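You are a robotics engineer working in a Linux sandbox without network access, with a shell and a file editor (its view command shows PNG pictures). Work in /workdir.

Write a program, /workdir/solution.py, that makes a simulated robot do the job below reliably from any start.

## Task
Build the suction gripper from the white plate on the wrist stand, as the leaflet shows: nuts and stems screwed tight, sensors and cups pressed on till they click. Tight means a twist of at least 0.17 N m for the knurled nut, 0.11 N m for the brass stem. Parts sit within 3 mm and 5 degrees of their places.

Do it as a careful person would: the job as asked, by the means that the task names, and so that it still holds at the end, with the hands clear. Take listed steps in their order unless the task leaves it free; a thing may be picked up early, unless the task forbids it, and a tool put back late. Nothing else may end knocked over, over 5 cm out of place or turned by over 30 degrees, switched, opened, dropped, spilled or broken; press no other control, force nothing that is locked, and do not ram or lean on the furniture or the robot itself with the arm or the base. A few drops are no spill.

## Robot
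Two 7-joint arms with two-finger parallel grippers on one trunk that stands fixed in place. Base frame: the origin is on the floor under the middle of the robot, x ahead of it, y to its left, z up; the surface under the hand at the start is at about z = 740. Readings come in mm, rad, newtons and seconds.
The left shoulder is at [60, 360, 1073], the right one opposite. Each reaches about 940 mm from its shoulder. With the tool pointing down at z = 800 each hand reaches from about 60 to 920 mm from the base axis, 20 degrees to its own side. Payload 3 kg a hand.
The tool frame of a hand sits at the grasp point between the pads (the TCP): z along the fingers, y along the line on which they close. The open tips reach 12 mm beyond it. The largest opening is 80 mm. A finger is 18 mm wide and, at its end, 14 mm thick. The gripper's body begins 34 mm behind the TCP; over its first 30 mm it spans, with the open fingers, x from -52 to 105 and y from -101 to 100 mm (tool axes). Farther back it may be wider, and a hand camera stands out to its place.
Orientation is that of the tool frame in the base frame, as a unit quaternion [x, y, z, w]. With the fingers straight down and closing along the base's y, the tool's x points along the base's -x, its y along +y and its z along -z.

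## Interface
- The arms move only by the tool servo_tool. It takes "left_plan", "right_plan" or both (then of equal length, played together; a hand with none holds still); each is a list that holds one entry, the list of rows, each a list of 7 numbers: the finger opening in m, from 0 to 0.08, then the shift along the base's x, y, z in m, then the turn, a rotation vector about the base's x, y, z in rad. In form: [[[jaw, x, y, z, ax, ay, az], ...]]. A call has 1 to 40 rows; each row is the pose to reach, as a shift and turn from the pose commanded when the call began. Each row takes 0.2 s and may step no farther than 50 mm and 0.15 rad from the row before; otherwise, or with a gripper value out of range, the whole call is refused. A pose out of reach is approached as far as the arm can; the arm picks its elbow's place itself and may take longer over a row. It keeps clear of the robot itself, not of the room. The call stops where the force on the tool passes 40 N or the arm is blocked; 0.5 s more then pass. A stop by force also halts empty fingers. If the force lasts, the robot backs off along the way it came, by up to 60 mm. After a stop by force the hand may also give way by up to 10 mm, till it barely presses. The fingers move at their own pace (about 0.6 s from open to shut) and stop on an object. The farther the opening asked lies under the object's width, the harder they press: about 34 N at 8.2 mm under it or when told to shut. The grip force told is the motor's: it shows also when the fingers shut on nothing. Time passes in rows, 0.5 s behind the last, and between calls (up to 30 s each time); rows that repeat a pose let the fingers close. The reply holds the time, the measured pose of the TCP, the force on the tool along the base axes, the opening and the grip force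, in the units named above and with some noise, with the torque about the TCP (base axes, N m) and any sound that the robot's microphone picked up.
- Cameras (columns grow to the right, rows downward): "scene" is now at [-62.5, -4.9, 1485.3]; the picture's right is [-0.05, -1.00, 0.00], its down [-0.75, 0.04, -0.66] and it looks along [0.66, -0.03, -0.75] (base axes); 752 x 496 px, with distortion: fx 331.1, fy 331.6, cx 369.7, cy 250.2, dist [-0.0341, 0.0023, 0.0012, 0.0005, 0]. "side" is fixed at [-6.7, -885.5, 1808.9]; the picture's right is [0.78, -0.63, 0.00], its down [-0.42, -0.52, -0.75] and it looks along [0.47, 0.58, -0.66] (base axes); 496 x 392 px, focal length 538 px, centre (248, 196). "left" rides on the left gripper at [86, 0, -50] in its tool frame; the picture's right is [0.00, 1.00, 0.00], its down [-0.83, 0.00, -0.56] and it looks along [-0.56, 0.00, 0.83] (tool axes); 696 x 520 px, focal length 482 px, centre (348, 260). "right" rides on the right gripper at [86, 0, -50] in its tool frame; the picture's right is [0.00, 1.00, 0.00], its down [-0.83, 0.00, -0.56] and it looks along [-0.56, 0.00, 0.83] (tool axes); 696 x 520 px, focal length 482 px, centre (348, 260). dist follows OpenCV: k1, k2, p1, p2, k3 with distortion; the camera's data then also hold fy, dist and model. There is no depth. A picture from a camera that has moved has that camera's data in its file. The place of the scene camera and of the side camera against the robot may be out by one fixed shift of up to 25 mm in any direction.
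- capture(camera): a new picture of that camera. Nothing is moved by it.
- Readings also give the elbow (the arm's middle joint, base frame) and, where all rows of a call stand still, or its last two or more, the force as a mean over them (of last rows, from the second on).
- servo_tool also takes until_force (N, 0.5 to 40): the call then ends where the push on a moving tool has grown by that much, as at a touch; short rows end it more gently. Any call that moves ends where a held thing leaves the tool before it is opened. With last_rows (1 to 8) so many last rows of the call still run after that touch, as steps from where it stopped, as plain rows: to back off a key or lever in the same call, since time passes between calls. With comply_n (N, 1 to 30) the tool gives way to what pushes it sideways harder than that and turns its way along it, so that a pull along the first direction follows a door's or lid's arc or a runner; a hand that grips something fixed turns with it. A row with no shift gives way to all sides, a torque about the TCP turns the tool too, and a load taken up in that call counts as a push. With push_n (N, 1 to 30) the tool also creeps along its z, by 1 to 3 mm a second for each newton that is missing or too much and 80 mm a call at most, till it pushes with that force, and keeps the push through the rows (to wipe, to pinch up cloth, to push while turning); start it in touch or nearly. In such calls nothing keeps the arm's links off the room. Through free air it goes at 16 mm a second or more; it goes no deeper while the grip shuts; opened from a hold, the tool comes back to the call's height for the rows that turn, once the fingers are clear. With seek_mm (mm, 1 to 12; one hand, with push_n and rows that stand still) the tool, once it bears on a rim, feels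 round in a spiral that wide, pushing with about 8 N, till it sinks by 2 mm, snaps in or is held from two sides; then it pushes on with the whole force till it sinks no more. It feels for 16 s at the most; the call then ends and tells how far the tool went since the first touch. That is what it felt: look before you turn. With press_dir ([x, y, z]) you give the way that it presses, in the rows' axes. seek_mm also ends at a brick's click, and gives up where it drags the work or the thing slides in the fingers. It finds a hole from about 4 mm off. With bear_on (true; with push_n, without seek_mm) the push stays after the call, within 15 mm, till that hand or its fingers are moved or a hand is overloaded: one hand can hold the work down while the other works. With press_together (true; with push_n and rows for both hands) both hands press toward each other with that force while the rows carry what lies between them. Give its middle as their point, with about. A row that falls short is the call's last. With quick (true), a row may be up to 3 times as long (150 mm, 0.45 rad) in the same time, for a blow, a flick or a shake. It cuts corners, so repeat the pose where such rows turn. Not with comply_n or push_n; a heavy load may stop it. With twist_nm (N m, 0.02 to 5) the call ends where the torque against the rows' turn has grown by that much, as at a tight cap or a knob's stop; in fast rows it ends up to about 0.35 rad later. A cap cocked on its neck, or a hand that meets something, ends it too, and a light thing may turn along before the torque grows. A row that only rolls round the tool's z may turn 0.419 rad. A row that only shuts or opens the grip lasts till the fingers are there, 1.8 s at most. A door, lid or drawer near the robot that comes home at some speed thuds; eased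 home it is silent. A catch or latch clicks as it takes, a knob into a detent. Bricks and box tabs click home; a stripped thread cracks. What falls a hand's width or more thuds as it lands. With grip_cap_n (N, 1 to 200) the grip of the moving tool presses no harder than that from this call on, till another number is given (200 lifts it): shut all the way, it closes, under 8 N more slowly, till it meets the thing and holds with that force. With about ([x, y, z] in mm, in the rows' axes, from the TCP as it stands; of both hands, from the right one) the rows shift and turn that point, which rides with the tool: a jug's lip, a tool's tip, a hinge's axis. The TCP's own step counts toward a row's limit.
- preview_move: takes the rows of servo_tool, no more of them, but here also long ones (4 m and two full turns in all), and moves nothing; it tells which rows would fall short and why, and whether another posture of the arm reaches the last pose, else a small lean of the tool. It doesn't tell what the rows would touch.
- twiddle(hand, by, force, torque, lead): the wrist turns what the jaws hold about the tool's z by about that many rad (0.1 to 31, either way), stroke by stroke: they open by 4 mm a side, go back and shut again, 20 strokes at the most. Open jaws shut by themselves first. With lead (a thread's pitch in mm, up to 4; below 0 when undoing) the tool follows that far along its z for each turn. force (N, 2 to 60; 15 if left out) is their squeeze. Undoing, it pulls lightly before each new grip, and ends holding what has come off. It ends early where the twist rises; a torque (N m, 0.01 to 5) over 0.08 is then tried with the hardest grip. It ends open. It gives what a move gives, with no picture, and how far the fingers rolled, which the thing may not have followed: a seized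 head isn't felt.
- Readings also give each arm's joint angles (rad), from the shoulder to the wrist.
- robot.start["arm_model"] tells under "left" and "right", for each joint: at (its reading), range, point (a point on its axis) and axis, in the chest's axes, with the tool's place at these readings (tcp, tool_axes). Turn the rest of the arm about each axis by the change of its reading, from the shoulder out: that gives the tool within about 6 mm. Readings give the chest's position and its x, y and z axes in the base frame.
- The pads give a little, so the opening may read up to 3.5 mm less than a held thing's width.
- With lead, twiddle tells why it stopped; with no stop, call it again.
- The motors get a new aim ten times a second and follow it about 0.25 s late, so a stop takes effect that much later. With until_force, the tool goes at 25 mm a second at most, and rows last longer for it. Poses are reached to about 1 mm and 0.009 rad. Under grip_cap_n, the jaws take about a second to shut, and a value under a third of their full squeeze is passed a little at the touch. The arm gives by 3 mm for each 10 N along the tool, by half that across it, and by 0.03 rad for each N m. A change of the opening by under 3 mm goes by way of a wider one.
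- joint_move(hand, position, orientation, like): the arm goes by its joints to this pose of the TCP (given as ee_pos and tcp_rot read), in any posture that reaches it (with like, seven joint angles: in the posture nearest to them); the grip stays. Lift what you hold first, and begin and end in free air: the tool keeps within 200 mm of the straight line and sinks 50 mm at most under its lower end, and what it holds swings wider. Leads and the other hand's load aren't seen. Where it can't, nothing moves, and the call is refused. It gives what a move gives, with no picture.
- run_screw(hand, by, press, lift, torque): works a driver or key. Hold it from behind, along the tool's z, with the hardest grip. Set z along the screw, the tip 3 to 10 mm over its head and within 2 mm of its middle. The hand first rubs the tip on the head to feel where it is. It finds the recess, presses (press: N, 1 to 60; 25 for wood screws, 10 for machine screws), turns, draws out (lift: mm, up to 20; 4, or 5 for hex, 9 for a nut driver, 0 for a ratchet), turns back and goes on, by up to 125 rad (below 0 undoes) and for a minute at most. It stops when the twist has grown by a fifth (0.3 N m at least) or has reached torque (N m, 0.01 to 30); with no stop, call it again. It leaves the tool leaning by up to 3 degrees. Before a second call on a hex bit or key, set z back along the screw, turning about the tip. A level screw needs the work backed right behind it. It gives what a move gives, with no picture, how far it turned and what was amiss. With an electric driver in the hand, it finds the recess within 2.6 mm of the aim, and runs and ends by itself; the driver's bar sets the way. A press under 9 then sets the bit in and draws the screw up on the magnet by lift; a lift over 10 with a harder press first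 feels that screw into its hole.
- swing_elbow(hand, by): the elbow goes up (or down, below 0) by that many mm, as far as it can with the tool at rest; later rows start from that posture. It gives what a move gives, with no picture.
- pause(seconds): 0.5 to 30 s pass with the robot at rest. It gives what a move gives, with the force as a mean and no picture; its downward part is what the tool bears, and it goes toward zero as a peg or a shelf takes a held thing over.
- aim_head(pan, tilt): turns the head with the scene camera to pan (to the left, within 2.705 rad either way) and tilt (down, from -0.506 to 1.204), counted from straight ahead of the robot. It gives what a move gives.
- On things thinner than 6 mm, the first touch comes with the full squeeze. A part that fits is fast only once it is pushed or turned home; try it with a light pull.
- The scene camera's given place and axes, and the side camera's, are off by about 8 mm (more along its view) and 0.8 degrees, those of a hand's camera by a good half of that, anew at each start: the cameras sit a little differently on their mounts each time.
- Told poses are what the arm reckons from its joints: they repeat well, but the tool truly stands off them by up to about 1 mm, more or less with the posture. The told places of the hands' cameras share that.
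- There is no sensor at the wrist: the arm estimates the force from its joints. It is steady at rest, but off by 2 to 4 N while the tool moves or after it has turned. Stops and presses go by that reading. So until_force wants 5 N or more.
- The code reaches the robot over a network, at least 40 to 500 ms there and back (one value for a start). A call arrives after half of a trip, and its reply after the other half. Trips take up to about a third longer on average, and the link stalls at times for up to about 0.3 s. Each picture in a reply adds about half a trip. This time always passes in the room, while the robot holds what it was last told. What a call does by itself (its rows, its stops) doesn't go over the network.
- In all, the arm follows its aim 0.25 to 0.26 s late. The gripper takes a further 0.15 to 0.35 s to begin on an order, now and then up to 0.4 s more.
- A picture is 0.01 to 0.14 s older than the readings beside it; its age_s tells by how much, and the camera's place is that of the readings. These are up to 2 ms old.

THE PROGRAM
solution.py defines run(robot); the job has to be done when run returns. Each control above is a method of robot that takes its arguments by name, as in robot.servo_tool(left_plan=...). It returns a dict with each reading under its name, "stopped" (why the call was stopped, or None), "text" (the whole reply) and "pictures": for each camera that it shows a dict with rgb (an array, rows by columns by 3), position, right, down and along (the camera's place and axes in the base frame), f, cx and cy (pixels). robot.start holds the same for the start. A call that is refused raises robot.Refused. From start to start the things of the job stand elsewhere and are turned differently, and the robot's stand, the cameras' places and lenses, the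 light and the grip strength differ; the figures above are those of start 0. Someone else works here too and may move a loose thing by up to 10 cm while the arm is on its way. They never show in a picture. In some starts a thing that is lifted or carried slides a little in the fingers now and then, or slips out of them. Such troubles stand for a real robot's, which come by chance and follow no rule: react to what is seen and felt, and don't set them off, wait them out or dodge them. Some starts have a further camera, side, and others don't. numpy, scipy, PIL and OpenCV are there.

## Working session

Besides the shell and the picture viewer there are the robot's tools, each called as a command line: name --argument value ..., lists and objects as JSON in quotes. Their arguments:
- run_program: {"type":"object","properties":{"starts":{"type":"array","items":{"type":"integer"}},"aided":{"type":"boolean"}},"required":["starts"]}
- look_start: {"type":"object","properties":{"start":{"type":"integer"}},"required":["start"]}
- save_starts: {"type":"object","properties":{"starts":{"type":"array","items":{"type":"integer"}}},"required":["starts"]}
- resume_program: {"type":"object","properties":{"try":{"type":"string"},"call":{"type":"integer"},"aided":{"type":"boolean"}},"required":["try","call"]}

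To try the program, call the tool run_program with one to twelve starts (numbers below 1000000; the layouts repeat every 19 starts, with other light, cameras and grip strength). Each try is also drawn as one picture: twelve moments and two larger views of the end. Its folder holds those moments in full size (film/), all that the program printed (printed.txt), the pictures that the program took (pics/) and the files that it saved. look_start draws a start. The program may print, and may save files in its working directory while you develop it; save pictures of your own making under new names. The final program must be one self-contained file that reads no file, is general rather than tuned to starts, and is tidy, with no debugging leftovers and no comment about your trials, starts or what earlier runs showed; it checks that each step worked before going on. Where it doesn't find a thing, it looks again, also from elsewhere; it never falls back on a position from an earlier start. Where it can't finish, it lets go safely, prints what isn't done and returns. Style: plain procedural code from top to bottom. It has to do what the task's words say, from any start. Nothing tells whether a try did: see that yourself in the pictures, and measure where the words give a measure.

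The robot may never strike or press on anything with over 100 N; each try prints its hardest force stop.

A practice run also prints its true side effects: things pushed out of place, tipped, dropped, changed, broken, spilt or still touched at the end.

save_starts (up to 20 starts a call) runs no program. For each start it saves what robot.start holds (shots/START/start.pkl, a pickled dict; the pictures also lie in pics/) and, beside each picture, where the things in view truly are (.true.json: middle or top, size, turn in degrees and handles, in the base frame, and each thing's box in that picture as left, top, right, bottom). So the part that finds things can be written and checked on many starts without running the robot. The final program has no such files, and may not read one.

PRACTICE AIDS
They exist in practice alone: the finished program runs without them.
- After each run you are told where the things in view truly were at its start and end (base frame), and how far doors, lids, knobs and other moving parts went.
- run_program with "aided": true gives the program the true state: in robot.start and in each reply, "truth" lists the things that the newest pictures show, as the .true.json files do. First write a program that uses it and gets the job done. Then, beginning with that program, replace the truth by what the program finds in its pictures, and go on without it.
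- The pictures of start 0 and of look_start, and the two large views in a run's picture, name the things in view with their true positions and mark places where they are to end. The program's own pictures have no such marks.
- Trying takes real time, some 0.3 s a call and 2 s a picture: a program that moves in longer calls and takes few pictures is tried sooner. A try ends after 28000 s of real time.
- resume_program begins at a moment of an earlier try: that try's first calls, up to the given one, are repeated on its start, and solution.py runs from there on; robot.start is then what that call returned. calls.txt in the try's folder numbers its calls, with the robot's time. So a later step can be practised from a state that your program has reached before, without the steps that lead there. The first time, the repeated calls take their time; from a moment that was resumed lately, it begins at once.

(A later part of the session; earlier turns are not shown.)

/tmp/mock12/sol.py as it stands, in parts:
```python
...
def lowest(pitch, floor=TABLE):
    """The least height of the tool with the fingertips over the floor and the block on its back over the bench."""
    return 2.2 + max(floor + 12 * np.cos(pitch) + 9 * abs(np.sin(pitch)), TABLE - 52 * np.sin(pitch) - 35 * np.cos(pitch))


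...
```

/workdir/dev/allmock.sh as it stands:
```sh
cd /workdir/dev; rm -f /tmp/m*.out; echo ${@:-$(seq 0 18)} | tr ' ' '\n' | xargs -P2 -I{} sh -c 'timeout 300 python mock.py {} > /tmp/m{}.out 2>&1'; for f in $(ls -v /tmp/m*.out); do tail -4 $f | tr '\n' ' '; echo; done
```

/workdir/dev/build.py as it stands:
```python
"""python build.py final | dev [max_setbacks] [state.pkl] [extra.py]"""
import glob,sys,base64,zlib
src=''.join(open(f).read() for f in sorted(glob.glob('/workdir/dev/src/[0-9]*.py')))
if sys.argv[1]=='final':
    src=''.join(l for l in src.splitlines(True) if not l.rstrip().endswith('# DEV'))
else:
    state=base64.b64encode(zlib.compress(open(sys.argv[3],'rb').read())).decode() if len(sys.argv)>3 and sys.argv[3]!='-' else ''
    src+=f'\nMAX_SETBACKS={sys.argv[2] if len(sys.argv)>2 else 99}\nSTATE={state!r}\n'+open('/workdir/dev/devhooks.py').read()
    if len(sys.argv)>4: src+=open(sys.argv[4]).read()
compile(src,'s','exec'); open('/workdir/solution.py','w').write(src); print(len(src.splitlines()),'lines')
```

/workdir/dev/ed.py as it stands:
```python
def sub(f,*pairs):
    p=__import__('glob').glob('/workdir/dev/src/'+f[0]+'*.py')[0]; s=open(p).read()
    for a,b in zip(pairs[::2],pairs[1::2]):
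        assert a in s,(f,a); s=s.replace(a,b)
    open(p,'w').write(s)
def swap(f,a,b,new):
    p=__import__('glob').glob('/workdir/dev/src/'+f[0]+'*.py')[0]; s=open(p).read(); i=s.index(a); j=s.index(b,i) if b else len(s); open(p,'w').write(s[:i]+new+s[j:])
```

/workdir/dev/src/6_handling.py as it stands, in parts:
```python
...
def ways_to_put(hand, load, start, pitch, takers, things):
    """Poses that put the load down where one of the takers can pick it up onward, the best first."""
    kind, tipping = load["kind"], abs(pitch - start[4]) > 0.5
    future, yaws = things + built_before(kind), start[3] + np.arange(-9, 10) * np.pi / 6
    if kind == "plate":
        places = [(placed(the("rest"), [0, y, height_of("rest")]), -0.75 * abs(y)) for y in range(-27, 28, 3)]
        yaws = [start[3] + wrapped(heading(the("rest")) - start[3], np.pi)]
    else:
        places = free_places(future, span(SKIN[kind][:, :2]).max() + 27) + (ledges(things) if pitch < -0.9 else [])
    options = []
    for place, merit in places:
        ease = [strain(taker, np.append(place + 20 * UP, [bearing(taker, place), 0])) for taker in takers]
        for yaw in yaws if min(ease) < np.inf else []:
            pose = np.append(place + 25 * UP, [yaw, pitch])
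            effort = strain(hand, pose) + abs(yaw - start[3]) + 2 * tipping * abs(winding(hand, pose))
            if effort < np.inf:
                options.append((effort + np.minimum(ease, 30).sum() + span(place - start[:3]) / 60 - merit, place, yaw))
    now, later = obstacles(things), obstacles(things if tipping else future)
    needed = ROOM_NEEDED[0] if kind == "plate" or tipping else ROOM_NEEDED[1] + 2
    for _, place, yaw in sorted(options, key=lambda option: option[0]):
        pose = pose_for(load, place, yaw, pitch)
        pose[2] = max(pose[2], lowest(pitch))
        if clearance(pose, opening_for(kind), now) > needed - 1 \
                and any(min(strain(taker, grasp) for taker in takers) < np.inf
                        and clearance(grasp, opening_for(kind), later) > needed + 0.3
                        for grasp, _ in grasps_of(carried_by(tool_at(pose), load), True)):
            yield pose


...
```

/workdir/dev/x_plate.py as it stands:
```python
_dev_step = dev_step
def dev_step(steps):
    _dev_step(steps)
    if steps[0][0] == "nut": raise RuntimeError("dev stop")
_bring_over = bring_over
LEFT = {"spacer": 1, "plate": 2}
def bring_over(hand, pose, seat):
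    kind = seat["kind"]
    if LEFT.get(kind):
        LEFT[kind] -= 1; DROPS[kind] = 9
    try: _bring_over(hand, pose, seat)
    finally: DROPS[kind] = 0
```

View /tmp/a.png

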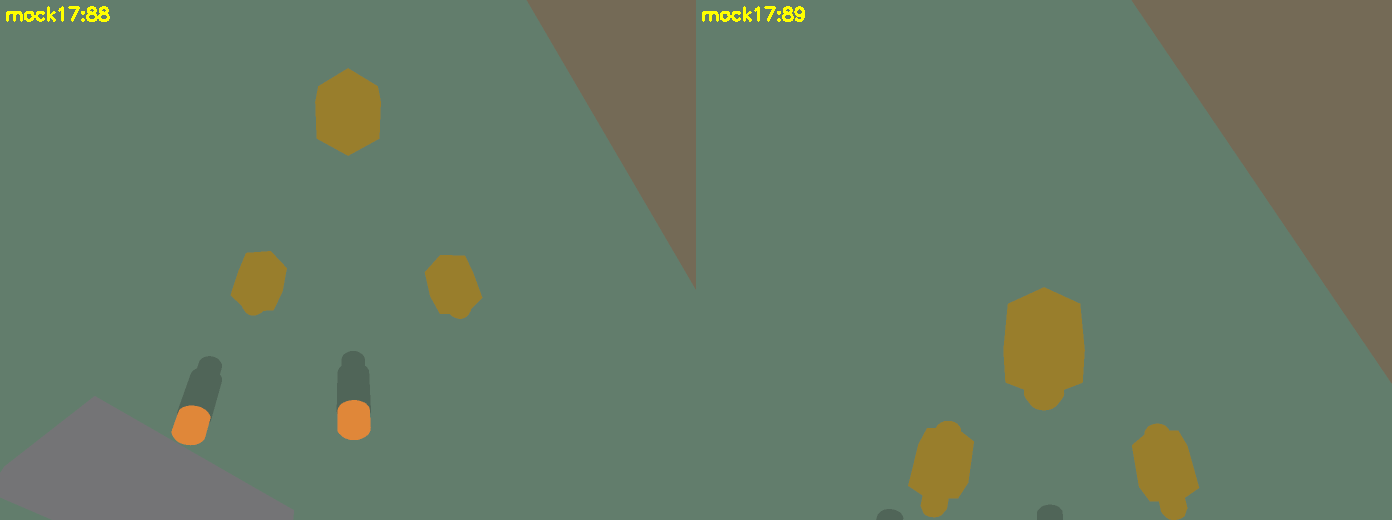

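```bash
cd /workdir/dev; cat > /tmp/e.py <<'E'
from ed import *
sub('6','''        pose[2] = max(pose[2], lowest(pitch))
''','''        pose[2] = np.clip(lowest(pitch), pose[2], pose[2] + (1 if tipping and pitch < -0.9 else 10))
''')
E
PYTHONPATH=. python /tmp/e.py; bash allmock.sh 8 17; python build.py dev 14 - x_plate.py
```

```text
The suction gripper is built. time 1046.1999999999982 calls 760 pictures 139 setbacks 0 8 worst gap 4.0 puts 7 cpu 83 
The suction gripper is built. time 1227.3999999999985 calls 879 pictures 154 setbacks 0 17 worst gap 3.2 puts 12 cpu 108 
1635 lines
```

```bash
cd /workdir; ls; ls dev dev/src; wc -l dev/src/*; cat dev/x_plate.py; cat dev/build.py
```

```text
dev
pics
runs
shots
solution.py
start0
dev:
allmock.sh
build.py
col.py
devhooks.py
ed.py
ev.sh
geo1.py
geo2.py
lib0.py
map.py
mock.py
off.py
show.py
slips.py
src
t1.py
t10.py
t11.py
t12.py
t13.py
t14.py
t15.py
t16.py
t17.py
t18.py
t19.py
t2.py
t20.py
t21.py
t22.py
t23.py
t24.py
t25.py
t26.py
t27.py
t28.py
t3.py
t4.py
t5.py
t6.py
t7.py
t8.py
t9.py
tr.sh
v0.py
x_drops.py
x_plate.py
x_tight.py

dev/src:
1_head.py
2_pictures.py
3_finding.py
4_motion.py
5_stock.py
6_handling.py
7_fitting.py
  166 dev/src/1_head.py
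  219 dev/src/2_pictures.py
  185 dev/src/3_finding.py
  246 dev/src/4_motion.py
  116 dev/src/5_stock.py
  347 dev/src/6_handling.py
  261 dev/src/7_fitting.py
 1540 total
_dev_step = dev_step
def dev_step(steps):
    _dev_step(steps)
    if steps[0][0] == "nut": raise RuntimeError("dev stop")
_bring_over = bring_over
LEFT = {"spacer": 1, "plate": 2}
def bring_over(hand, pose, seat):
    kind = seat["kind"]
    if LEFT.get(kind):
        LEFT[kind] -= 1; DROPS[kind] = 9
    try: _bring_over(hand, pose, seat)
    finally: DROPS[kind] = 0
"""python build.py final | dev [max_setbacks] [state.pkl] [extra.py]"""
import glob,sys,base64,zlib
src=''.join(open(f).read() for f in sorted(glob.glob('/workdir/dev/src/[0-9]*.py')))
if sys.argv[1]=='final':
    src=''.join(l for l in src.splitlines(True) if not l.rstrip().endswith('# DEV'))
else:
    state=base64.b64encode(zlib.compress(open(sys.argv[3],'rb').read())).decode() if len(sys.argv)>3 and sys.argv[3]!='-' else ''
    src+=f'\nMAX_SETBACKS={sys.argv[2] if len(sys.argv)>2 else 99}\nSTATE={state!r}\n'+open('/workdir/dev/devhooks.py').read()
    if len(sys.argv)>4: src+=open(sys.argv[4]).read()
compile(src,'s','exec'); open('/workdir/solution.py','w').write(src); print(len(src.splitlines()),'lines')
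```

```bash
cd /workdir/dev; cat src/1_*.py src/2_*.py
```

```text
"""Builds the suction gripper on the wrist stand in the leaflet's order: spacer, plate, nuts, stems, sensors, cups.

Lengths are in mm and angles in rad, in the base frame. A thing is a dict with its kind, the place "p" of the middle
of its foot and its axes "R". A hand's pose is (x, y, z, yaw, pitch): the fingers always close along a level line,
yaw is counted on without wrapping, and a pitch above 0 leans the hand over to the side of its camera.
"""
from itertools import product, takewhile

import cv2
import numpy as np
from scipy.ndimage import map_coordinates
from scipy.optimize import least_squares
from scipy.spatial import ConvexHull
from scipy.spatial.transform import Rotation

TABLE = 740.0
HIGH_UP = TABLE + 280
SIDE = {"left": 1, "right": -1}
OTHER = {"left": "right", "right": "left"}
UP = np.array([0.0, 0.0, 1.0])
CAMERA_IN_TOOL = np.array([86.0, 0.0, -50.0])
CAMERA_AXES_IN_TOOL = np.array([[0, 1, 0], [-0.8269, 0, -0.5623], [-0.5623, 0, 0.8269]])

# All that is known of the robot and the bench; run() fills it in.
cell = {}


class Setback(Exception):
    """A step did not work out; the bench is looked over and the step is tried again."""


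# ---------------------------------------------------------------------------------------------------------------------
# The shapes of the things, each a list of convex pieces in the thing's own frame
# ---------------------------------------------------------------------------------------------------------------------

def lathe(*profile, sides=32, x=0.0, y=0.0):
    """The corners of a round piece with the given (radius, height) profile."""
    angles = np.arange(sides) * 2 * np.pi / sides
    return np.array([[x + r * np.cos(a), y + r * np.sin(a), z] for r, z in profile for a in angles])


def slab(length, width, *heights):
    return np.array([[i * length / 2, j * width / 2, z] for i in (-1, 1) for j in (-1, 1) for z in heights])


STUDS = (-26, 26)
FLANGE_TOP, STUD_TOP = 50.0, 88.0
SHAPES = {
    "stand": [slab(140, 100, 0, 10), lathe((27, 10), (27, 38)), lathe((40, 38), (40, FLANGE_TOP))]
             + [lathe((3.9, FLANGE_TOP), (3.9, STUD_TOP - 1), (3, STUD_TOP), x=x) for x in STUDS],
    "leaflet": [np.vstack([slab(420, 193, 0), slab(420, 4, 265)])],
    "holder": [slab(160, 104, 0, 17)],
    "rest": [slab(200, 14, 0, 4)] + [slab(12, 70, 0, 12) + [x, 0, 0] for x in (-104, 104)],
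    "spacer": [np.vstack([slab(90, 48, 1.5, 16.5), slab(87.5, 45.5, 0, 18)])],
    "plate": [slab(380, 56, 0, 8)],
    "nut": [lathe((11.2, 0), (12, 1), (12, 13), (11.2, 14))],
    "stem": [lathe((4.2, 0), (4.9, 1), (4.9, 7)), lathe((10.9, 7), (10.9, 24), sides=6),
             lathe((4.5, 24), (4.5, 32), (3.3, 34))],
    "sensor": [lathe((5.2, 0), (6, 1), (6, 10.5)), lathe((8, 10.5), (8, 34)), lathe((7.5, 34), (7.5, 44), (6.7, 45))],
    "cup": [lathe((10.5, 0), (10.5, 12)), lathe((10.5, 12), (17.5, 16), (17.5, 18), (11, 22)),
            lathe((11, 22), (19, 29), (19, 30))],
}
HOLES = {
    "spacer": [lathe((4.8, 18), x=x) for x in STUDS],
    "plate": [lathe((r, 8), x=side * x) for x, r in ((26, 4.75), (85, 5.65), (125, 6.65), (165, 5.65))
              for side in (-1, 1)],
}
SCREWS = [lathe((6, 10), (5.3, 16), x=x, y=y) for x in (-56, 56) for y in (-36, 36)]
# What marks an empty seat, in the frame of the part that is to sit there: the stud or the hole's rim.
SEAT_MARKS = {"nut": [([lathe((3.9, 1), (3.9, 11), (3, 12))], "rgb")], "stem": [([lathe((5.65, 7))], "dark")],
              "sensor": [([lathe((6.65, 10.5))], "dark")]}
COLOUR = {"leaflet": "not green", "rest": "black", "spacer": "blue", "nut": "black", "stem": "brass",
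          "sensor": "orange", "cup": "black"}
# Where along the plate the small parts go.
SEATS = {"nut": STUDS, "stem": (-165, -85, 85, 165), "sensor": (-125, 125), "cup": (-165, -85, 85, 165)}
STEPS = [("spacer", 0), ("plate", 0)] + [(kind, offset) for kind in SEATS for offset in SEATS[kind]]
# For each part: the height over its foot at which it is held and its width there; then the height over the bench of
# its foot when it is home, and how far over that it meets its seat and has entered it.
GRIP_HEIGHT = {"spacer": 15, "plate": 9, "nut": 15, "stem": 22, "sensor": 32, "cup": 25}
LYING_GRIP = {"nut": 7, "stem": 17, "sensor": 33, "cup": 23}
WIDTH = {"spacer": 48, "plate": 56, "nut": 24, "stem": 21, "sensor": 16, "cup": 37}
HOME = {"spacer": 50, "plate": 68, "nut": 76, "stem": 69, "sensor": 65.5, "cup": 92}
MEETS = {"spacer": 38, "plate": 20, "nut": 12, "stem": 7, "sensor": 10.5, "cup": 11}
ENTERED = {"spacer": 2, "plate": 2, "nut": 10, "stem": 5.3, "sensor": 9.3, "cup": 9.7}
# The twist in N m that counts as tight, and the turns that it takes at least to get there.
TIGHT = {"nut": 0.17, "stem": 0.11}
TURNS = {"nut": 6.6, "stem": 3.0}
LEAD = 1.25
# The ways in which a small part can rest: the tilt of its axis and the height of its foot.
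RESTS = {"nut": [(0, 0), (np.pi / 2, 11.5)], "stem": [(0, 0), (np.pi / 2, 9.5)], "sensor": [(0, 0), (np.pi / 2, 8)],
         "cup": [(0, 0), (np.pi, 30), (1.45, 15.3), (1.16, 9.6)]}


def turned(yaw, tilt=0.0):
    """Axes that are tilted about y and then turned about z."""
    c, s, ct, st = np.cos(yaw), np.sin(yaw), np.cos(tilt), np.sin(tilt)
    return np.array([[c * ct, -s, c * st], [s * ct, c, s * st], [-st, 0, ct]])


def make(kind, place, axes):
    return {"kind": kind, "p": np.array(place, float), "R": axes, "fitted": False, "moves": 0}


def placed(thing, points):
    return np.asarray(points, float) @ thing["R"].T + thing["p"]


def seen_from(frame, thing):
    """The thing in the frame's own axes."""
    return dict(thing, p=(thing["p"] - frame["p"]) @ frame["R"], R=frame["R"].T @ thing["R"])


def carried_by(frame, thing):
    return dict(thing, p=placed(frame, thing["p"]), R=frame["R"] @ thing["R"])


def heading(thing):
    return np.arctan2(-thing["R"][0, 1], thing["R"][1, 1])


def tilt_of(thing):
    return np.arccos(np.clip(thing["R"][2, 2], -1, 1))


def upright(thing):
    return tilt_of(thing) < 0.12


def height_of(kind):
    return SHAPES[kind][-1][:, 2].max()


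def middle(thing):
    return placed(thing, UP * height_of(thing["kind"]) / 2)


def things_of(*kinds):
    return [thing for thing in cell["things"] if thing["kind"] in kinds]


def loose(*kinds):
    return [thing for thing in things_of(*kinds) if not thing["fitted"]]


def others(thing):
    return [other for other in cell["things"] if other is not thing]


def missing():
    return [kind for kind in SHAPES if len(things_of(kind)) < len(SEATS.get(kind, [0]))]


def the(kind):
    if not things_of(kind):
        raise Setback(f"the {kind} is not to be seen")
    return things_of(kind)[0]


def wrapped(angle, period=2 * np.pi):
    return (angle + period / 2) % period - period / 2


def span(vector):
    return np.linalg.norm(vector, axis=-1)


# ---------------------------------------------------------------------------------------------------------------------
# Pictures
# ---------------------------------------------------------------------------------------------------------------------

def ramp(values, none, full):
    return np.clip((values - none) / (full - none), 0, 1)


def make_view(hand, picture):
    """A hand camera's picture with its geometry and one map for each colour, judged against the bench's green."""
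    rgb = picture["rgb"].astype(np.float32)
    if hand not in cell["tint"]:
        green = (rgb[..., 1] > 1.1 * rgb[..., 0]) & (rgb[..., 1] > rgb[..., 2])
        if green.mean() < 0.05:
            raise Setback("the bench is not to be seen")
        cell["tint"][hand] = np.median(rgb[green], axis=0)
    rgb /= cell["tint"][hand]
    smooth = cv2.GaussianBlur(rgb, (0, 0), 0.9) + 0.02
    light = smooth[..., 1]
    red, blue = smooth[..., 0] / light, smooth[..., 2] / light
    warm = ramp(blue, 0.85, 0.6) * ramp(light, 0.1, 0.2)
    plain = ramp(red, 1.08, 1.22) * ramp(blue, 0.85, 1.0)
    green = ramp(red, 1.22, 1.08) * ramp(blue, 0.65, 0.85) * ramp(blue, 1.5, 1.25) * ramp(light, 0.15, 0.3)
    left, _, right = np.linalg.svd(np.array([picture["right"], picture["down"], picture["along"]], float))
    return mounted({
        "hand": hand, "told_eye": np.array(picture["position"], float), "told_axes": left @ right,
        "f": picture["f"], "centre": np.array([picture["cx"], picture["cy"]]) - 0.5,
        "rgb": cv2.GaussianBlur(rgb, (0, 0), 0.6), "light": light, "dark": -light,
        "green": green, "not green": 1 - green,
        "grey": plain * ramp(light, 0.4, 0.6),
        "black": np.maximum(plain * ramp(light, 0.85, 0.65), ramp(light, 0.48, 0.3) * (1 - warm)),
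        "brass": warm * ramp(red, 2.15, 1.9),
        "orange": ramp(red, 1.6, 2.1) * ramp(blue, 1.0, 0.8),
        "blue": ramp(blue / red, 1.4, 2.0),
    }, cell["mount"][hand])


def mounted(view, mount):
    """The view with its camera shifted and turned on the mount; "floor" is the row where the fingers begin."""
    view = dict(view, eye=view["told_eye"] + mount[:3] @ view["told_axes"],
                axes=Rotation.from_rotvec(mount[3:]).as_matrix() @ view["told_axes"])
    tips = view["told_eye"] + ([9, 0, 12] - CAMERA_IN_TOOL) @ CAMERA_AXES_IN_TOOL.T @ view["told_axes"]
    view["floor"] = min(project(view, tips)[1] - (8 if mount.any() else 50), len(view["light"]) - 2)
    return view


def project(view, points):
    local = (points - view["eye"]) @ view["axes"].T
    return local[..., :2] / np.maximum(local[..., 2:], 5) * view["f"] + view["centre"]


def on_level(view, pixels, z):
    """Where the rays through the pixels meet the height z."""
    rays = (np.asarray(pixels) - view["centre"]) / view["f"] @ view["axes"][:2] + view["axes"][2]
    return view["eye"] + rays * (z - view["eye"][2]) / np.minimum(rays[..., 2:], -0.01)


def pixels_per_mm(view, point):
    return view["f"] / max((point - view["eye"]) @ view["axes"][2], 5)


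def in_sight(view, pixels):
    return ((pixels > 2) & (pixels < [view["light"].shape[1] - 3, view["floor"]])).all(axis=-1)


def sample(image, pixels):
    if image.ndim == 3:
        return np.stack([sample(image[..., i], pixels) for i in range(3)], axis=-1)
    return map_coordinates(image, [pixels[..., 1], pixels[..., 0]], order=1, mode="nearest")


def hull(view, corners):
    """The corners on a convex piece's outline, in order, and their pixels."""
    pixels = project(view, corners)
    order = cv2.convexHull(pixels.astype(np.float32), returnPoints=False).ravel()
    return corners[order], pixels[order]


def within(polygon, pixels):
    sides = np.roll(polygon, -1, axis=0) - polygon
    offsets = pixels[:, None] - polygon
    return (sides[:, 0] * offsets[..., 1] >= sides[:, 1] * offsets[..., 0]).all(axis=1)


def exposed(view, thing, pixels):
    """Which of a thing's pixels are in sight and not behind the plate or the stand's flange."""
    seen = in_sight(view, pixels)
    for other in things_of("plate", "stand"):
        roof = placed(other, coloured(other["kind"])[0][0][0])
        if thing["kind"] in SEATS and middle(thing)[2] < roof[:, 2].min():
            seen &= ~within(hull(view, roof)[1], pixels)
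    return seen


def outline(view, thing, pieces):
    """Points on the visible outline of the thing's pieces, in its own frame, with the picture's outward normals."""
    hulls = [hull(view, placed(thing, piece)) for piece in pieces]
    points, normals = [], []
    for corners, polygon in hulls:
        sides = np.roll(polygon, -1, axis=0) - polygon
        ends = np.cumsum(span(sides))
        count = int(np.clip(ends[-1] / 3, 16, 90))
        along = (np.arange(count) + 0.5) * ends[-1] / count
        side = np.searchsorted(ends, along)
        share = ((ends[side] - along) / span(sides[side]))[:, None]
        point = share * corners[side] + (1 - share) * np.roll(corners, -1, axis=0)[side]
        normal = sides[side, ::-1] * [1, -1] / span(sides[side])[:, None]
        outside = project(view, point) + normal
        seen = exposed(view, thing, outside)
        for cover in (other for _, other in hulls if other is not polygon):
            seen &= ~within(cover, outside)
        points.append((point[seen] - thing["p"]) @ thing["R"])
        normals.append(normal[seen])
    return np.vstack(points), np.vstack(normals)


def edge_offsets(image, pixels, normals, reach):
    """How far along each normal the strongest edge lies, and its strength; a colour map has to fall outward."""
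    steps = np.linspace(-reach, reach, 2 * int(reach * 2) + 3)
    line = pixels[:, None] + normals[:, None] * steps[:, None]
    fall = sample(image, line - 0.8 * normals[:, None]) - sample(image, line + 0.8 * normals[:, None])
    fall = span(fall) if image.ndim == 3 else fall
    best = (fall * (1 - 0.4 * (steps / reach) ** 2)).argmax(axis=1)
    strength = fall[np.arange(len(best)), best]
    weights = np.maximum(fall - 0.6 * strength[:, None], 0) * (abs(steps - steps[best, None]) < 1.5) + 1e-9
    return weights @ steps / weights.sum(axis=1), strength


def fit(views, thing, features, slack, reaches, frame=np.eye(3)):
    """Shifts and turns a thing till its outlines lie on the pictures' edges.

    features: (pieces, name of the image) pairs. slack: the likely shift along and turn about each axis of the frame.
    reaches: how far to search in each round. Returns the moved thing and the share of the outline that met an edge.
    """
    thing, moved, share = dict(thing), np.zeros(6), 0.0
    prior = np.diag(1 / np.maximum(slack, 1e-6) ** 2)
    for reach in reaches:
        pivot, slopes, offsets, strengths, widths = middle(thing), [], [], [], []
        for view in views:
            for pieces, image in features:
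                local, normals = outline(view, thing, pieces)
                if len(local) == 0:
                    continue
                points = placed(thing, local)
                pixels = project(view, points)
                width = max(reach * pixels_per_mm(view, points.mean(axis=0)), 1.5)
                offset, strength = edge_offsets(view[image], pixels, normals, width)
                slope = np.stack([((project(view, points + 0.1 * axis) - pixels) * normals).sum(axis=1) / 0.1
                                  for axis in np.eye(3)], axis=1)
                slopes.append(np.hstack([slope @ frame, np.cross(points - pivot, slope) @ frame]))
                offsets.append(offset)
                strengths.append(ramp(strength, 0.04, 0.15))
                widths.append(np.full(len(offset), width))
        if not slopes:
            return thing, 0.0
        slopes, offsets, strengths, widths = map(np.concatenate, (slopes, offsets, strengths, widths))
        step = np.zeros(6)
        for scale in (1.0, 0.5, 0.3, 0.2, 0.2):
            weights = 0.3 * strengths / (1 + ((offsets - slopes @ step) / np.maximum(scale * widths, 0.6)) ** 2)
            step = np.linalg.solve(slopes.T * weights @ slopes + prior, slopes.T * weights @ offsets - prior @ moved)
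        moved += step
        turn = Rotation.from_rotvec(frame @ step[3:]).as_matrix()
        thing.update(p=pivot + frame @ step[:3] + turn @ (thing["p"] - pivot), R=turn @ thing["R"])
        share = np.mean((abs(offsets - slopes @ step) < np.maximum(1.2, 0.45 * widths / max(reach, 1))) & (strengths > 0.3))
    return thing, share


def silhouette(view, thing, pieces, corner=(0, 0), size=None):
    mask = np.zeros(view["light"].shape if size is None else size[::-1], np.uint8)
    for piece in pieces:
        cv2.fillConvexPoly(mask, np.round((hull(view, placed(thing, piece))[1] - corner) * 8).astype(np.int32), 1,
                           shift=3)
    return mask


def grown(mask, pixels):
    return cv2.dilate(mask, cv2.getStructuringElement(cv2.MORPH_ELLIPSE, (2 * int(pixels) + 1,) * 2))


def shown(kind, fitted=False):
    """The pieces of a thing that show well. On the plate, a sensor's foot is sunk and a stem's flats mirror it."""
    if fitted and kind == "stem":
        return [lathe((10.9, 23), (9.9, 24), sides=6), SHAPES[kind][2]]
    return SHAPES[kind][1:] if fitted and kind == "sensor" else SHAPES[kind]


def coloured(kind, tilt=0.0, fitted=False):
    """A thing's pieces with the colours that they show; a sensor's body mostly mirrors the green bench."""
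    if kind == "sensor":
        body = [piece * [0.85, 0.85, 1] for piece in SHAPES[kind][:2]]
        return [(SHAPES[kind][2:], "orange")] + ([(body, "grey")] if tilt > 1 else [])
    return [(SHAPES[kind][2:3] if kind == "stand" else shown(kind, fitted), COLOUR.get(kind, "grey"))]


def contrast(view, thing, pieces, colour):
    """The share of a colour inside the pieces' silhouette less that just outside; None if they are out of sight."""
    pixels = project(view, placed(thing, np.vstack(pieces)))
    if not in_sight(view, pixels).all() or exposed(view, thing, pixels).mean() < 0.85:
        return None
    rim = max(2.5 * pixels_per_mm(view, thing["p"]), 2)
    low, high = np.maximum(pixels.min(axis=0) - rim - 1, 0).astype(int), (pixels.max(axis=0) + rim + 2).astype(int)
    patch = view[colour][low[1]:high[1], low[0]:high[0]]
    inside = silhouette(view, thing, pieces, low, patch.shape[::-1])
    around = grown(inside, rim) > inside
    if colour == "orange" and (view["eye"] - placed(thing, 34 * UP)) @ thing["R"][:, 2] < 0:
        inside &= 1 - silhouette(view, thing, SHAPES["sensor"][:2], low, patch.shape[::-1])
    return patch[inside > 0].mean() - patch[around].mean() if inside.any() else None


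def likeness(views, thing):
    """How well a thing matches the better half of the views that show its place, from 0 to 1."""
    means = []
    for pieces, colour in coloured(thing["kind"], tilt_of(thing), thing["fitted"]):
        scores = [contrast(view, thing, pieces, colour) for view in views]
        scores = sorted((score for score in scores if score is not None), reverse=True)
        means.append(np.mean(scores[:len(scores) // 2 + 1]) if scores else 0.0)
    return np.average(means, weights=(2, 1)[:len(means)])
```

```bash
cd /workdir/dev; cat src/3_*.py src/4_*.py
```

```text
# ---------------------------------------------------------------------------------------------------------------------
# Finding the things
# ---------------------------------------------------------------------------------------------------------------------

# Charts are level maps of the bench, with x along their columns and y along their rows.
CHART_CORNER, CHART_SIZE, CHART_STEP = np.array([250.0, -800.0]), (450, 800), 2.0


def on_chart(points):
    return (np.asarray(points)[..., :2] - CHART_CORNER) / CHART_STEP


def chart(views, colour, z):
    """A colour at the height z, as the mean over the views that show each place."""
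    total, count = np.zeros((2, *CHART_SIZE[::-1]), np.float32)
    for view in views:
        lens = np.array([[view["f"], 0, view["centre"][0]], [0, view["f"], view["centre"][1]], [0, 0, 1]])
        level = np.column_stack([np.eye(3, 2) * CHART_STEP, np.append(CHART_CORNER, z) - view["eye"]])
        image = view[colour][:int(view["floor"])]
        for layer, source in ((total, image), (count, np.ones_like(image))):
            layer += cv2.warpPerspective(source, lens @ view["axes"] @ level, CHART_SIZE,
                                         flags=cv2.INTER_LINEAR | cv2.WARP_INVERSE_MAP)
    return total / np.maximum(count, 1)


def footprint(thing, pieces):
    mask = np.zeros(CHART_SIZE[::-1], np.uint8)
    for piece in pieces:
        corners = np.round(on_chart(placed(thing, piece)) * 8).astype(np.int32)
        cv2.fillConvexPoly(mask, cv2.convexHull(corners), 1, shift=3)
    return mask


def find_bench(views):
    green = cv2.erode((chart(views, "green", TABLE) > 0.6).astype(np.uint8), np.ones((5, 5)))
    patches = cv2.findContours(green, cv2.RETR_EXTERNAL, cv2.CHAIN_APPROX_SIMPLE)[0]
    if not patches:
        raise Setback("the bench is not to be seen")
    return cv2.fillConvexPoly(np.zeros_like(green), cv2.convexHull(max(patches, key=cv2.contourArea)), 1)


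def matches(image, pieces, hidden, yaw):
    """For each place on a chart, the colour inside the pieces' footprint less that around it, where not hidden."""
    centre, half = np.array(CHART_SIZE) // 2, int(span(np.vstack(pieces)[:, :2]).max() / CHART_STEP) + 8
    model = make("model", [*(CHART_CORNER + centre * CHART_STEP), 0], turned(yaw))
    window = np.s_[centre[1] - half:centre[1] + half + 1, centre[0] - half:centre[0] + half + 1]
    inside = footprint(model, pieces)[window]
    around = grown(inside, 5) > footprint(model, pieces + hidden)[window]
    return cv2.filter2D(image, -1, inside / inside.sum() - around / around.sum(), borderType=cv2.BORDER_CONSTANT)


def features_of(thing):
    """The outlines by which a thing is placed finely."""
    kind = thing["kind"]
    if kind == "stand":
        return [([lathe((40, FLANGE_TOP - 0.5))], "rgb"), (SHAPES[kind][3:], "rgb"), (SHAPES[kind][:3], "rgb"),
                (SCREWS, "grey")]
    open_holes = kind == "plate" or kind == "spacer" and not thing["fitted"]
    edges = (HOLES[kind], "dark") if open_holes else (shown(kind, thing["fitted"]), "rgb")
    return coloured(kind, tilt_of(thing), thing["fitted"]) + [edges]


def find_large(views, kind, support=TABLE):
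    """The best match for a large thing, or None. Of the leaflet, only the strip at its front edge is charted truly."""
    pieces, colour = coloured(kind)[0]
    pieces, hidden = ([slab(420, 50, 0) + [0, 71.5, 0]], pieces) if kind == "leaflet" else (pieces, [])
    image = chart(views, colour, support + pieces[0][:, 2].max()) * cell["bench"]
    for other in things_of("plate", "holder", "stand") if kind != "spacer" else []:
        image *= 1 - footprint(other, SHAPES[other["kind"]])
    yaws = np.radians(np.arange(0, 180, 3))
    peaks = [cv2.minMaxLoc(matches(image, pieces, hidden, yaw)) for yaw in (yaws[:1] if kind == "stand" else yaws)]
    best = np.argmax([peak[1] for peak in peaks])
    _, score, _, (column, row) = peaks[best]
    if score < 0.45:
        return None
    if kind == "stand":
        image = cv2.getRectSubPix(chart(views, "grey", support + 13), (101, 101), (column, row))
        best = np.argmax([matches(image, SCREWS, [], yaw)[48:53, 48:53].max() for yaw in yaws])
    thing = make(kind, [*(CHART_CORNER + np.array([column, row]) * CHART_STEP), support], turned(yaws[best]))
    return dict(fit(views, thing, features_of(thing), [10, 10, 0, 0, 0, 0.1], (8, 4, 3))[0], score=score)


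def solve_mount(views, plate):
    """The camera's true seat on the hand, from views of the plate; also the error that is left, in pixels."""
    holes = np.array([rim.mean(axis=0) for rim in HOLES["plate"]])
    sightings = []
    for view in views:
        rough = fit([view], plate, coloured("plate"), [10, 10, 5, 0.01, 0.01, 0.03], (18, 10, 4))[0]
        dark = (view["light"] < 0.6 * np.median(view["light"][silhouette(view, rough, SHAPES["plate"]) > 0]))
        _, _, stats, blobs = cv2.connectedComponentsWithStats(dark.astype(np.uint8))
        for hole, rim in zip(holes, HOLES["plate"]):
            place = placed(rough, hole)
            spots = on_level(view, blobs, place[2])
            areas = stats[:, 4] / pixels_per_mm(view, place) ** 2
            spots = spots[(span(spots - place) < 16) & (areas > 35) & (areas < 260)]
            if len(spots) == 1 and in_sight(view, project(view, spots[0] + 1.3 * (rim - hole))).all():
                seen, share = fit([view], dict(rough, p=rough["p"] + spots[0] - place), [([rim], "dark")],
                                  [3, 3, 0, 0, 0, 0], (1.5, 1))
                if share > 0.6:
                    sightings.append((view, hole, project(view, placed(seen, hole))))
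    if len({id(view) for view, _, _ in sightings}) < len(views) or len(sightings) < 3 * len(views):
        return np.zeros(6), np.inf

    def errors(guess):
        shifted = make("plate", plate["p"] + [*guess[6:8], 0], turned(heading(plate) + guess[8]))
        return np.concatenate([project(mounted(view, guess[:6]), placed(shifted, hole)) - pixel
                               for view, hole, pixel in sightings] + [guess[:3] / 15, guess[3:6] / 0.02])

    result = least_squares(errors, np.zeros(9), x_scale=[1, 1, 1, 0.005, 0.005, 0.005, 1, 1, 0.005], loss="soft_l1")
    return result.x[:6], np.sqrt(np.mean(result.fun[:-6] ** 2))


def supports(place):
    """The heights of what a part could rest on at this place."""
    heights = [TABLE]
    for thing in things_of("stand", "holder", "plate", "spacer"):
        piece = SHAPES[thing["kind"]][0]
        if (abs((place - thing["p"]) @ thing["R"])[:2] < piece.max(axis=0)[:2]).all():
            heights.append(thing["p"][2] + piece[:, 2].max())
    return heights


def settled(views, thing, reaches, give=0.0, lean=0.0):
    """A small part fitted to the views as it rests, with its score; give and lean: the slack of height and tilt."""
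    turning = 0.3 if thing["kind"] == "stem" or abs(thing["R"][2, 2]) < 0.9 else 0
    thing, share = fit(views, thing, features_of(thing), [5, 5, give, lean, lean, turning], reaches)
    return dict(thing, score=(2 * likeness(views, thing) + share) / 3 - 0.05 * (tilt_of(thing) > 0.5))


def explain(views, view, pixel, kinds):
    """The small part that best accounts for a patch of colour, or None."""
    levels = {level for z in (0, 25, 50, 75, 100) for level in supports(on_level(view, pixel, TABLE + z))}
    guesses = []
    for kind in kinds:
        centre = np.vstack(coloured(kind)[0][0]).mean(axis=0)
        for (tilt, foot), level in ((rest, level) for rest in RESTS[kind] for level in levels):
            for yaw in np.arange(0, 6.28, np.pi / 12) if np.sin(tilt) > 0.1 else (0, 0.5) if kind == "stem" else (0,):
                lift = turned(yaw, tilt) @ centre
                guess = make(kind, on_level(view, pixel, level + foot + lift[2]) - lift, turned(yaw, tilt))
                if level in supports(middle(guess)):
                    guesses.append((likeness(views, guess), guess))
    guesses.sort(key=lambda pair: -pair[0])
    fitted = [settled(views, guess, (4, 2, 1.5)) for score, guess in guesses[:12]
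              if score > max(0.25, guesses[0][0] - 0.15)]
    return max((thing for thing in fitted if thing["score"] > 0.4), key=lambda thing: thing["score"], default=None)


def patches(view, colour, thickest):
    """A pixel of each patch of this colour on the bench that no known thing explains: its middle or thickest spot."""
    scale = pixels_per_mm(view, on_level(view, view["centre"], TABLE))
    mask = cv2.morphologyEx((view[colour][:int(view["floor"])] > 0.5).astype(np.uint8), cv2.MORPH_CLOSE,
                            np.ones((int(2 * scale) | 1,) * 2))
    for thing in cell["things"]:
        kind = thing["kind"]
        if COLOUR.get(kind) == colour or kind == "stand" and colour == "black":
            pieces = SHAPES[kind][1:2] if kind == "stand" else SHAPES[kind]
            mask &= 1 - grown(silhouette(view, thing, pieces), scale)[:len(mask)]
    mask = grown(1 - grown(1 - mask, 2.5 * scale), 2.5 * scale)
    count, labels, stats, centres = cv2.connectedComponentsWithStats(mask)
    depth = cv2.distanceTransform(mask, cv2.DIST_L2, 5)
    for label in range(1, count):
        pixel = np.array(cv2.minMaxLoc(depth * (labels == label))[3]) if thickest else centres[label]
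        place = on_level(view, pixel, TABLE + 15)
        if stats[label, 4] > (200 if colour == "black" else 70) * pixels_per_mm(view, place) ** 2 \
                and sample(cell["bench"], on_chart(place[None]))[0]:
            yield pixel


def find_small(views):
    """Adds the small parts that the views show and that are not known yet; later rounds tell touching ones apart."""
    for thickest in (False, True, True):
        colours = sorted({COLOUR[kind] for kind in missing() if kind in SEATS})
        spots = [(view, colour, pixel) for view, colour in product(views, colours)
                 for pixel in patches(view, colour, thickest)]
        for view, colour, pixel in sorted(spots, key=lambda spot: span(spot[2] - spot[0]["centre"] + [0, 80])):
            kinds = [kind for kind in SEATS if COLOUR[kind] == colour]
            known = things_of("leaflet", *kinds)
            if not any(within(hull(view, placed(thing, np.vstack(SHAPES[thing["kind"]])))[1], pixel[None])
                       for thing in known):
                wanted = [kind for kind in kinds if len(things_of(kind)) - len(loose(kind)) < len(SEATS[kind])]
                part = explain(views, view, pixel, wanted)
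                if part and all(span(middle(part) - middle(thing)) > 14 for thing in known):
                    cell["things"].append(part)


# ---------------------------------------------------------------------------------------------------------------------
# Room and reach
# ---------------------------------------------------------------------------------------------------------------------

def skin(pieces, step):
    """Points all over the pieces' faces, about a step apart."""
    points = []
    for corners in (piece[face] for piece in pieces for face in ConvexHull(piece).simplices):
        count = int(span(corners - np.roll(corners, 1, axis=0)).max() / step) + 1
        points += [np.array([i, j, count - i - j]) @ corners / count
                   for i in range(count + 1) for j in range(count + 1 - i)]
    points = np.array(points)
    points = points[np.argsort(-span(points))]
    return points[np.unique(np.round(points / step), axis=0, return_index=True)[1]]


SKIN = {kind: skin(pieces, {"leaflet": 14, "holder": 8, "plate": 7}.get(kind, 5)) for kind, pieces in SHAPES.items()}
# Boxes in the tool frame round the gripper's body, the block on its back, the camera with its arm, and the wrist.
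# They reach far back, so a pose that is clear can also be left along the fingers.
HAND_BOXES = [[(low, -half_width, -290), (high, half_width, front)] for low, high, half_width, front in (
    (-25, 25, 101, -34), (-52, 0, 21, -35), (68, 96, 21, -40), (0, 109, 21, -54), (-33, 33, 101, -65),
    (-54, 54, 101, -95))]


def obstacles(things, near=None):
    points = np.vstack([np.zeros(3)] + [placed(thing, SKIN[thing["kind"]]) for thing in things])
    return points if near is None else points[span(points - near[:3]) < 330]


def tool_at(pose):
    return make("tool", pose[:3], turned(pose[3], np.pi - pose[4]))


def backed(pose, distance, aside=0.0):
    """The pose drawn back along the fingers and shifted away from the camera's side."""
    return np.append(placed(tool_at(pose), [-aside, 0, -distance]), pose[3:])


def raised(pose, height):
    return pose + [0, 0, height, 0, 0]


def lowest(pitch, floor=TABLE):
    """The least height of the tool with the fingertips over the floor and the block on its back over the bench."""
    return 2.2 + max(floor + 12 * np.cos(pitch) + 9 * abs(np.sin(pitch)), TABLE - 52 * np.sin(pitch) - 35 * np.cos(pitch))


def clearance(pose, opening, points, load=None):
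    """The gap between the hand with its load and the points; 0 where the hand would touch the bench."""
    pad, tip, root = opening / 2 + np.array([0, 14, 27])
    boxes = [[(-9, -tip, -8), (9, -pad, 12)], [(-9, pad, -8), (9, tip, 12)], [(-12, -root, -34), (12, root, -8)],
             *HAND_BOXES]
    frame = tool_at(pose)
    if pose[2] + (np.array(boxes) * frame["R"][2]).min(axis=1).sum(axis=1).min() < TABLE + 1.5:
        return 0.0
    if load:
        corners = placed(load, SKIN[load["kind"]])
        boxes.append([corners.min(axis=0), corners.max(axis=0)])
    local = (points - frame["p"]) @ frame["R"]
    return min(span(local - np.clip(local, low, high)).min(initial=99) for low, high in boxes)


def shoulder(hand):
    return np.add(cell["robot"].start["chest position"], cell["arms"][hand]["point"][0])


def bearing(hand, place):
    way = place[:3] - shoulder(hand)
    return np.arctan2(way[1], way[0])


def winding(hand, pose):
    """About how far the last joint stands from the middle of its range."""
    return pose[3] - bearing(hand, pose) - SIDE[hand] * np.mean(cell["arms"][hand]["range"][6])


def strain(hand, pose):
    """A rough cost for coming near the arm's limits at this pose; inf beyond them."""
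    fingers = tool_at(pose)["R"][:, 2]
    flange = pose[:3] - 207 * fingers - shoulder(hand)
    stretch = np.hypot(flange @ fingers, span(np.cross(flange, fingers)) - 88)
    outward = fingers @ turned(bearing(hand, pose))[:, 0]
    crossing = span((flange + shoulder(hand) - shoulder(OTHER[hand]))[:2]) < 290
    if crossing or not 230 < stretch < 705 or abs(winding(hand, pose)) > 2.72 or outward > 0.15 + stretch / 900:
        return np.inf
    return max(stretch - 640, 0) / 6 + 8 * max(abs(winding(hand, pose)) - 1.9, 0) + 10 * max(outward - 0.2, 0)


# ---------------------------------------------------------------------------------------------------------------------
# Moving the arms
# ---------------------------------------------------------------------------------------------------------------------

def reading(hand, name):
    return np.array(cell["reply"][f"{hand}_{name}"], float)


def tool_of(hand):
    return make("tool", reading(hand, "ee_pos"), Rotation.from_quat(reading(hand, "tcp_rot")).as_matrix())


def pose_of(hand):
    aim = cell["aim"][hand]
    rough = bearing(hand, aim["p"]) + SIDE[hand] * reading(hand, "joint angles")[6]
    return np.append(aim["p"], [rough + wrapped(heading(aim) - rough), np.arctan2(-aim["R"][2, 0], -aim["R"][2, 2])])


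def rows_to(hand, poses):
    aim = cell["aim"][hand]
    return [np.append(pose[:3] - aim["p"], Rotation.from_matrix(tool_at(pose)["R"] @ aim["R"].T).as_rotvec())
            for pose in poses]


def as_plan(hand, rows):
    return {f"{hand}_plan": [[[cell["jaw"][hand] / 1000] + (np.array(row) / [1000, 1000, 1000, 1, 1, 1]).tolist()
                              for row in rows]]}


def send(hand, rows, **options):
    """Plays rows of shifts and turns, and keeps track of the commanded pose from which the next ones count."""
    cell["reply"] = cell["robot"].servo_tool(**as_plan(hand, rows), **options)
    cell["heard"] += " ".join(line for line in cell["reply"]["text"].splitlines() if line.startswith("heard"))
    aim, now = cell["aim"][hand], tool_of(hand)
    shift = aim["p"] + rows[-1][:3] - now["p"]
    turn = (Rotation.from_rotvec(rows[-1][3:]) * Rotation.from_matrix(aim["R"] @ now["R"].T)).as_rotvec()
    trust = 0.7 if span(shift) < 1.8 and span(turn) < 0.02 and not cell["reply"]["stopped"] else 0.0
    cell["aim"][hand] = make("tool", now["p"] + trust * shift, Rotation.from_rotvec(trust * turn).as_matrix() @ now["R"])
    trace("send", hand, len(rows), options, now["p"], "off", shift, round(span(turn), 3), "F", reading(hand, "wrist_force"), "Tz", reading(hand, "ft_torque")[2], "open", reading(hand, "opening"), reading(hand, "grasp_force"), "q", np.round(reading(hand, "joint angles")[[0, 1, 2, 4, 6]], 1), extra())  # DEV
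    if cell["load"] and hand == cell["hand"] and reading(hand, "opening") < 4:
        kind, cell["load"] = cell["load"]["kind"], None
        raise Setback(f"the {kind} has slipped out of the fingers")
    if not {"until_force", "push_n", "twist_nm"} & set(options):
        if cell["reply"]["stopped"] and (cell["load"] or "left the tool" not in cell["reply"]["stopped"]):
            raise Setback(f"the {hand} arm was stopped: {cell['reply']['stopped']}")
        if (span(shift) > 6 or span(turn) > 0.06) and now["p"][2] + shift[2] < HIGH_UP:
            raise Setback(f"the {hand} arm fell short")


def between(corners, shift, turn):
    """Poses along the lines between the corners, no more than a shift and a turn apart; each corner comes twice."""
    poses = []
    for start, end in zip(corners, corners[1:]):
        count = np.ceil(max(span((end - start)[:3]) / shift, span((end - start)[3:]) / turn) - 0.01)
        if count > 0:
            poses += list(np.linspace(start, end, int(count) + 1)[1:]) + [end]
    return poses or [corners[-1]]


def move(hand, *corners, pace=45, **options):
    poses = between([pose_of(hand), *corners], pace, 0.135)
    while poses:
        turns = np.cumsum(span(np.diff(np.array([pose_of(hand)] + poses)[:, 3:], axis=0)))
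        count = min(np.searchsorted(turns, 3.0), 40)
        send(hand, rows_to(hand, poses[:count]), **options)
        poses = [] if cell["reply"]["stopped"] else poses[count:]


def set_jaw(hand, opening, rows=1, **options):
    cell["jaw"][hand] = float(opening)
    send(hand, np.zeros((rows, 6)), **options)


def roll(hand, angle, step=0.41, **options):
    """Turns the upright hand clockwise as seen from above, sinking as a thread would."""
    angles = np.linspace(0, angle, int(abs(angle) / step) + 2)[1:]
    send(hand, np.outer(angles, [0, 0, -LEAD / (2 * np.pi), 0, 0, -1]), **options)


def route(start, goal, opening, things, load=None):
    """The corners of the lowest way up, across and down that keeps well clear of the things."""
    points = obstacles(things)
    for z in np.arange(max(start[2], goal[2]), 1200, 20):
        ends = [raised(start, z - start[2]), raised(goal, z - goal[2])]
        if all(clearance(pose, opening, points, load) > 16 for pose in between(ends, 20, 0.12)):
            return ends + [goal]
    raise Setback("there is no clear way")


def can_reach(hand, *corners):
    rows = rows_to(hand, between([pose_of(hand), *corners], 400, 0.9))
    try:
        text = cell["robot"].preview_move(**as_plan(hand, rows))["text"]  # DEV
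        trace("preview", hand, corners[-1], len(rows), text[:300])  # DEV
        return "every row is in reach" in text  # DEV
        return "every row is in reach" in cell["robot"].preview_move(**as_plan(hand, rows))["text"]
    except cell["robot"].Refused:
        trace("preview refused", sys.exc_info()[1])  # DEV
        return False


def park(hand):
    goal = np.array([380.0, 560 * SIDE[hand], TABLE + 300, 0, 0])
    if span(pose_of(hand) - goal) > 10:
        move(hand, *route(pose_of(hand), goal, cell["jaw"][hand], cell["things"]))


def unwind(hand):
    """Brings back the arm's plain posture once its shoulder joints have wound far against each other."""
    if abs(reading(hand, "joint angles")[2]) > 1.0:
        park(hand)
        like = np.array(cell["arms"][hand]["at"]) * [0, 1, 0, 1, 0, 1, 0]
        like[[0, 6]] = -SIDE[hand] * bearing(hand, pose_of(hand))
        cell["reply"] = cell["robot"].joint_move(hand=hand, position=reading(hand, "ee_pos").tolist(),
                                                 orientation=reading(hand, "tcp_rot").tolist(), like=like.tolist())
        cell["aim"][hand] = tool_of(hand)
        trace("UNWOUND", hand, like, reading(hand, "joint angles"), extra())  # DEV


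def work_with(hand):
    """Gets the other arm out of the way."""
    park(OTHER[hand])
    cell["hand"] = hand


def travel(hand, goal, pace=45):
    work_with(hand)
    move(hand, *route(pose_of(hand), goal, max(cell["jaw"][hand], reading(hand, "opening")), cell["things"],
                      cell["load"]), pace=pace)


def look(hand):
    """A view from the hand's camera, whose told place is brought in line with the told pose of the tool."""
    picture = cell["robot"].capture(camera=hand)["pictures"][hand]
    offsets = cell["offsets"][hand]
    offsets.append(picture["position"] - placed(tool_of(hand), CAMERA_IN_TOOL))
    return make_view(hand, dict(picture, position=picture["position"] - np.median(offsets[-5:], axis=0)))


def look_from(hand, pose):
    travel(hand, pose)
    return look(hand)


def look_closely(hand, pose, above=0.0):
    """Two views, a steep and a slanting one, of the place where the fingers would be at this pose."""
    points, views = obstacles(cell["things"]), []
    work_with(hand)
    unwind(hand)
    for distance, aside in ((110, 40), (50, 0)):
        spots = [backed(pose, distance + above + more, shift) for more in range(0, 200, 15) for shift in (aside, 0)]
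        spots = (spot for spot in spots
                 if strain(hand, spot) < np.inf and clearance(spot, cell["jaw"][hand], points) > 17
                 and (strain(hand, spot) == 0 or can_reach(hand, *route(pose_of(hand), spot, 80, cell["things"]))))
        views.append(look_from(hand, next(spots, backed(pose, distance + above))))
    return views
```

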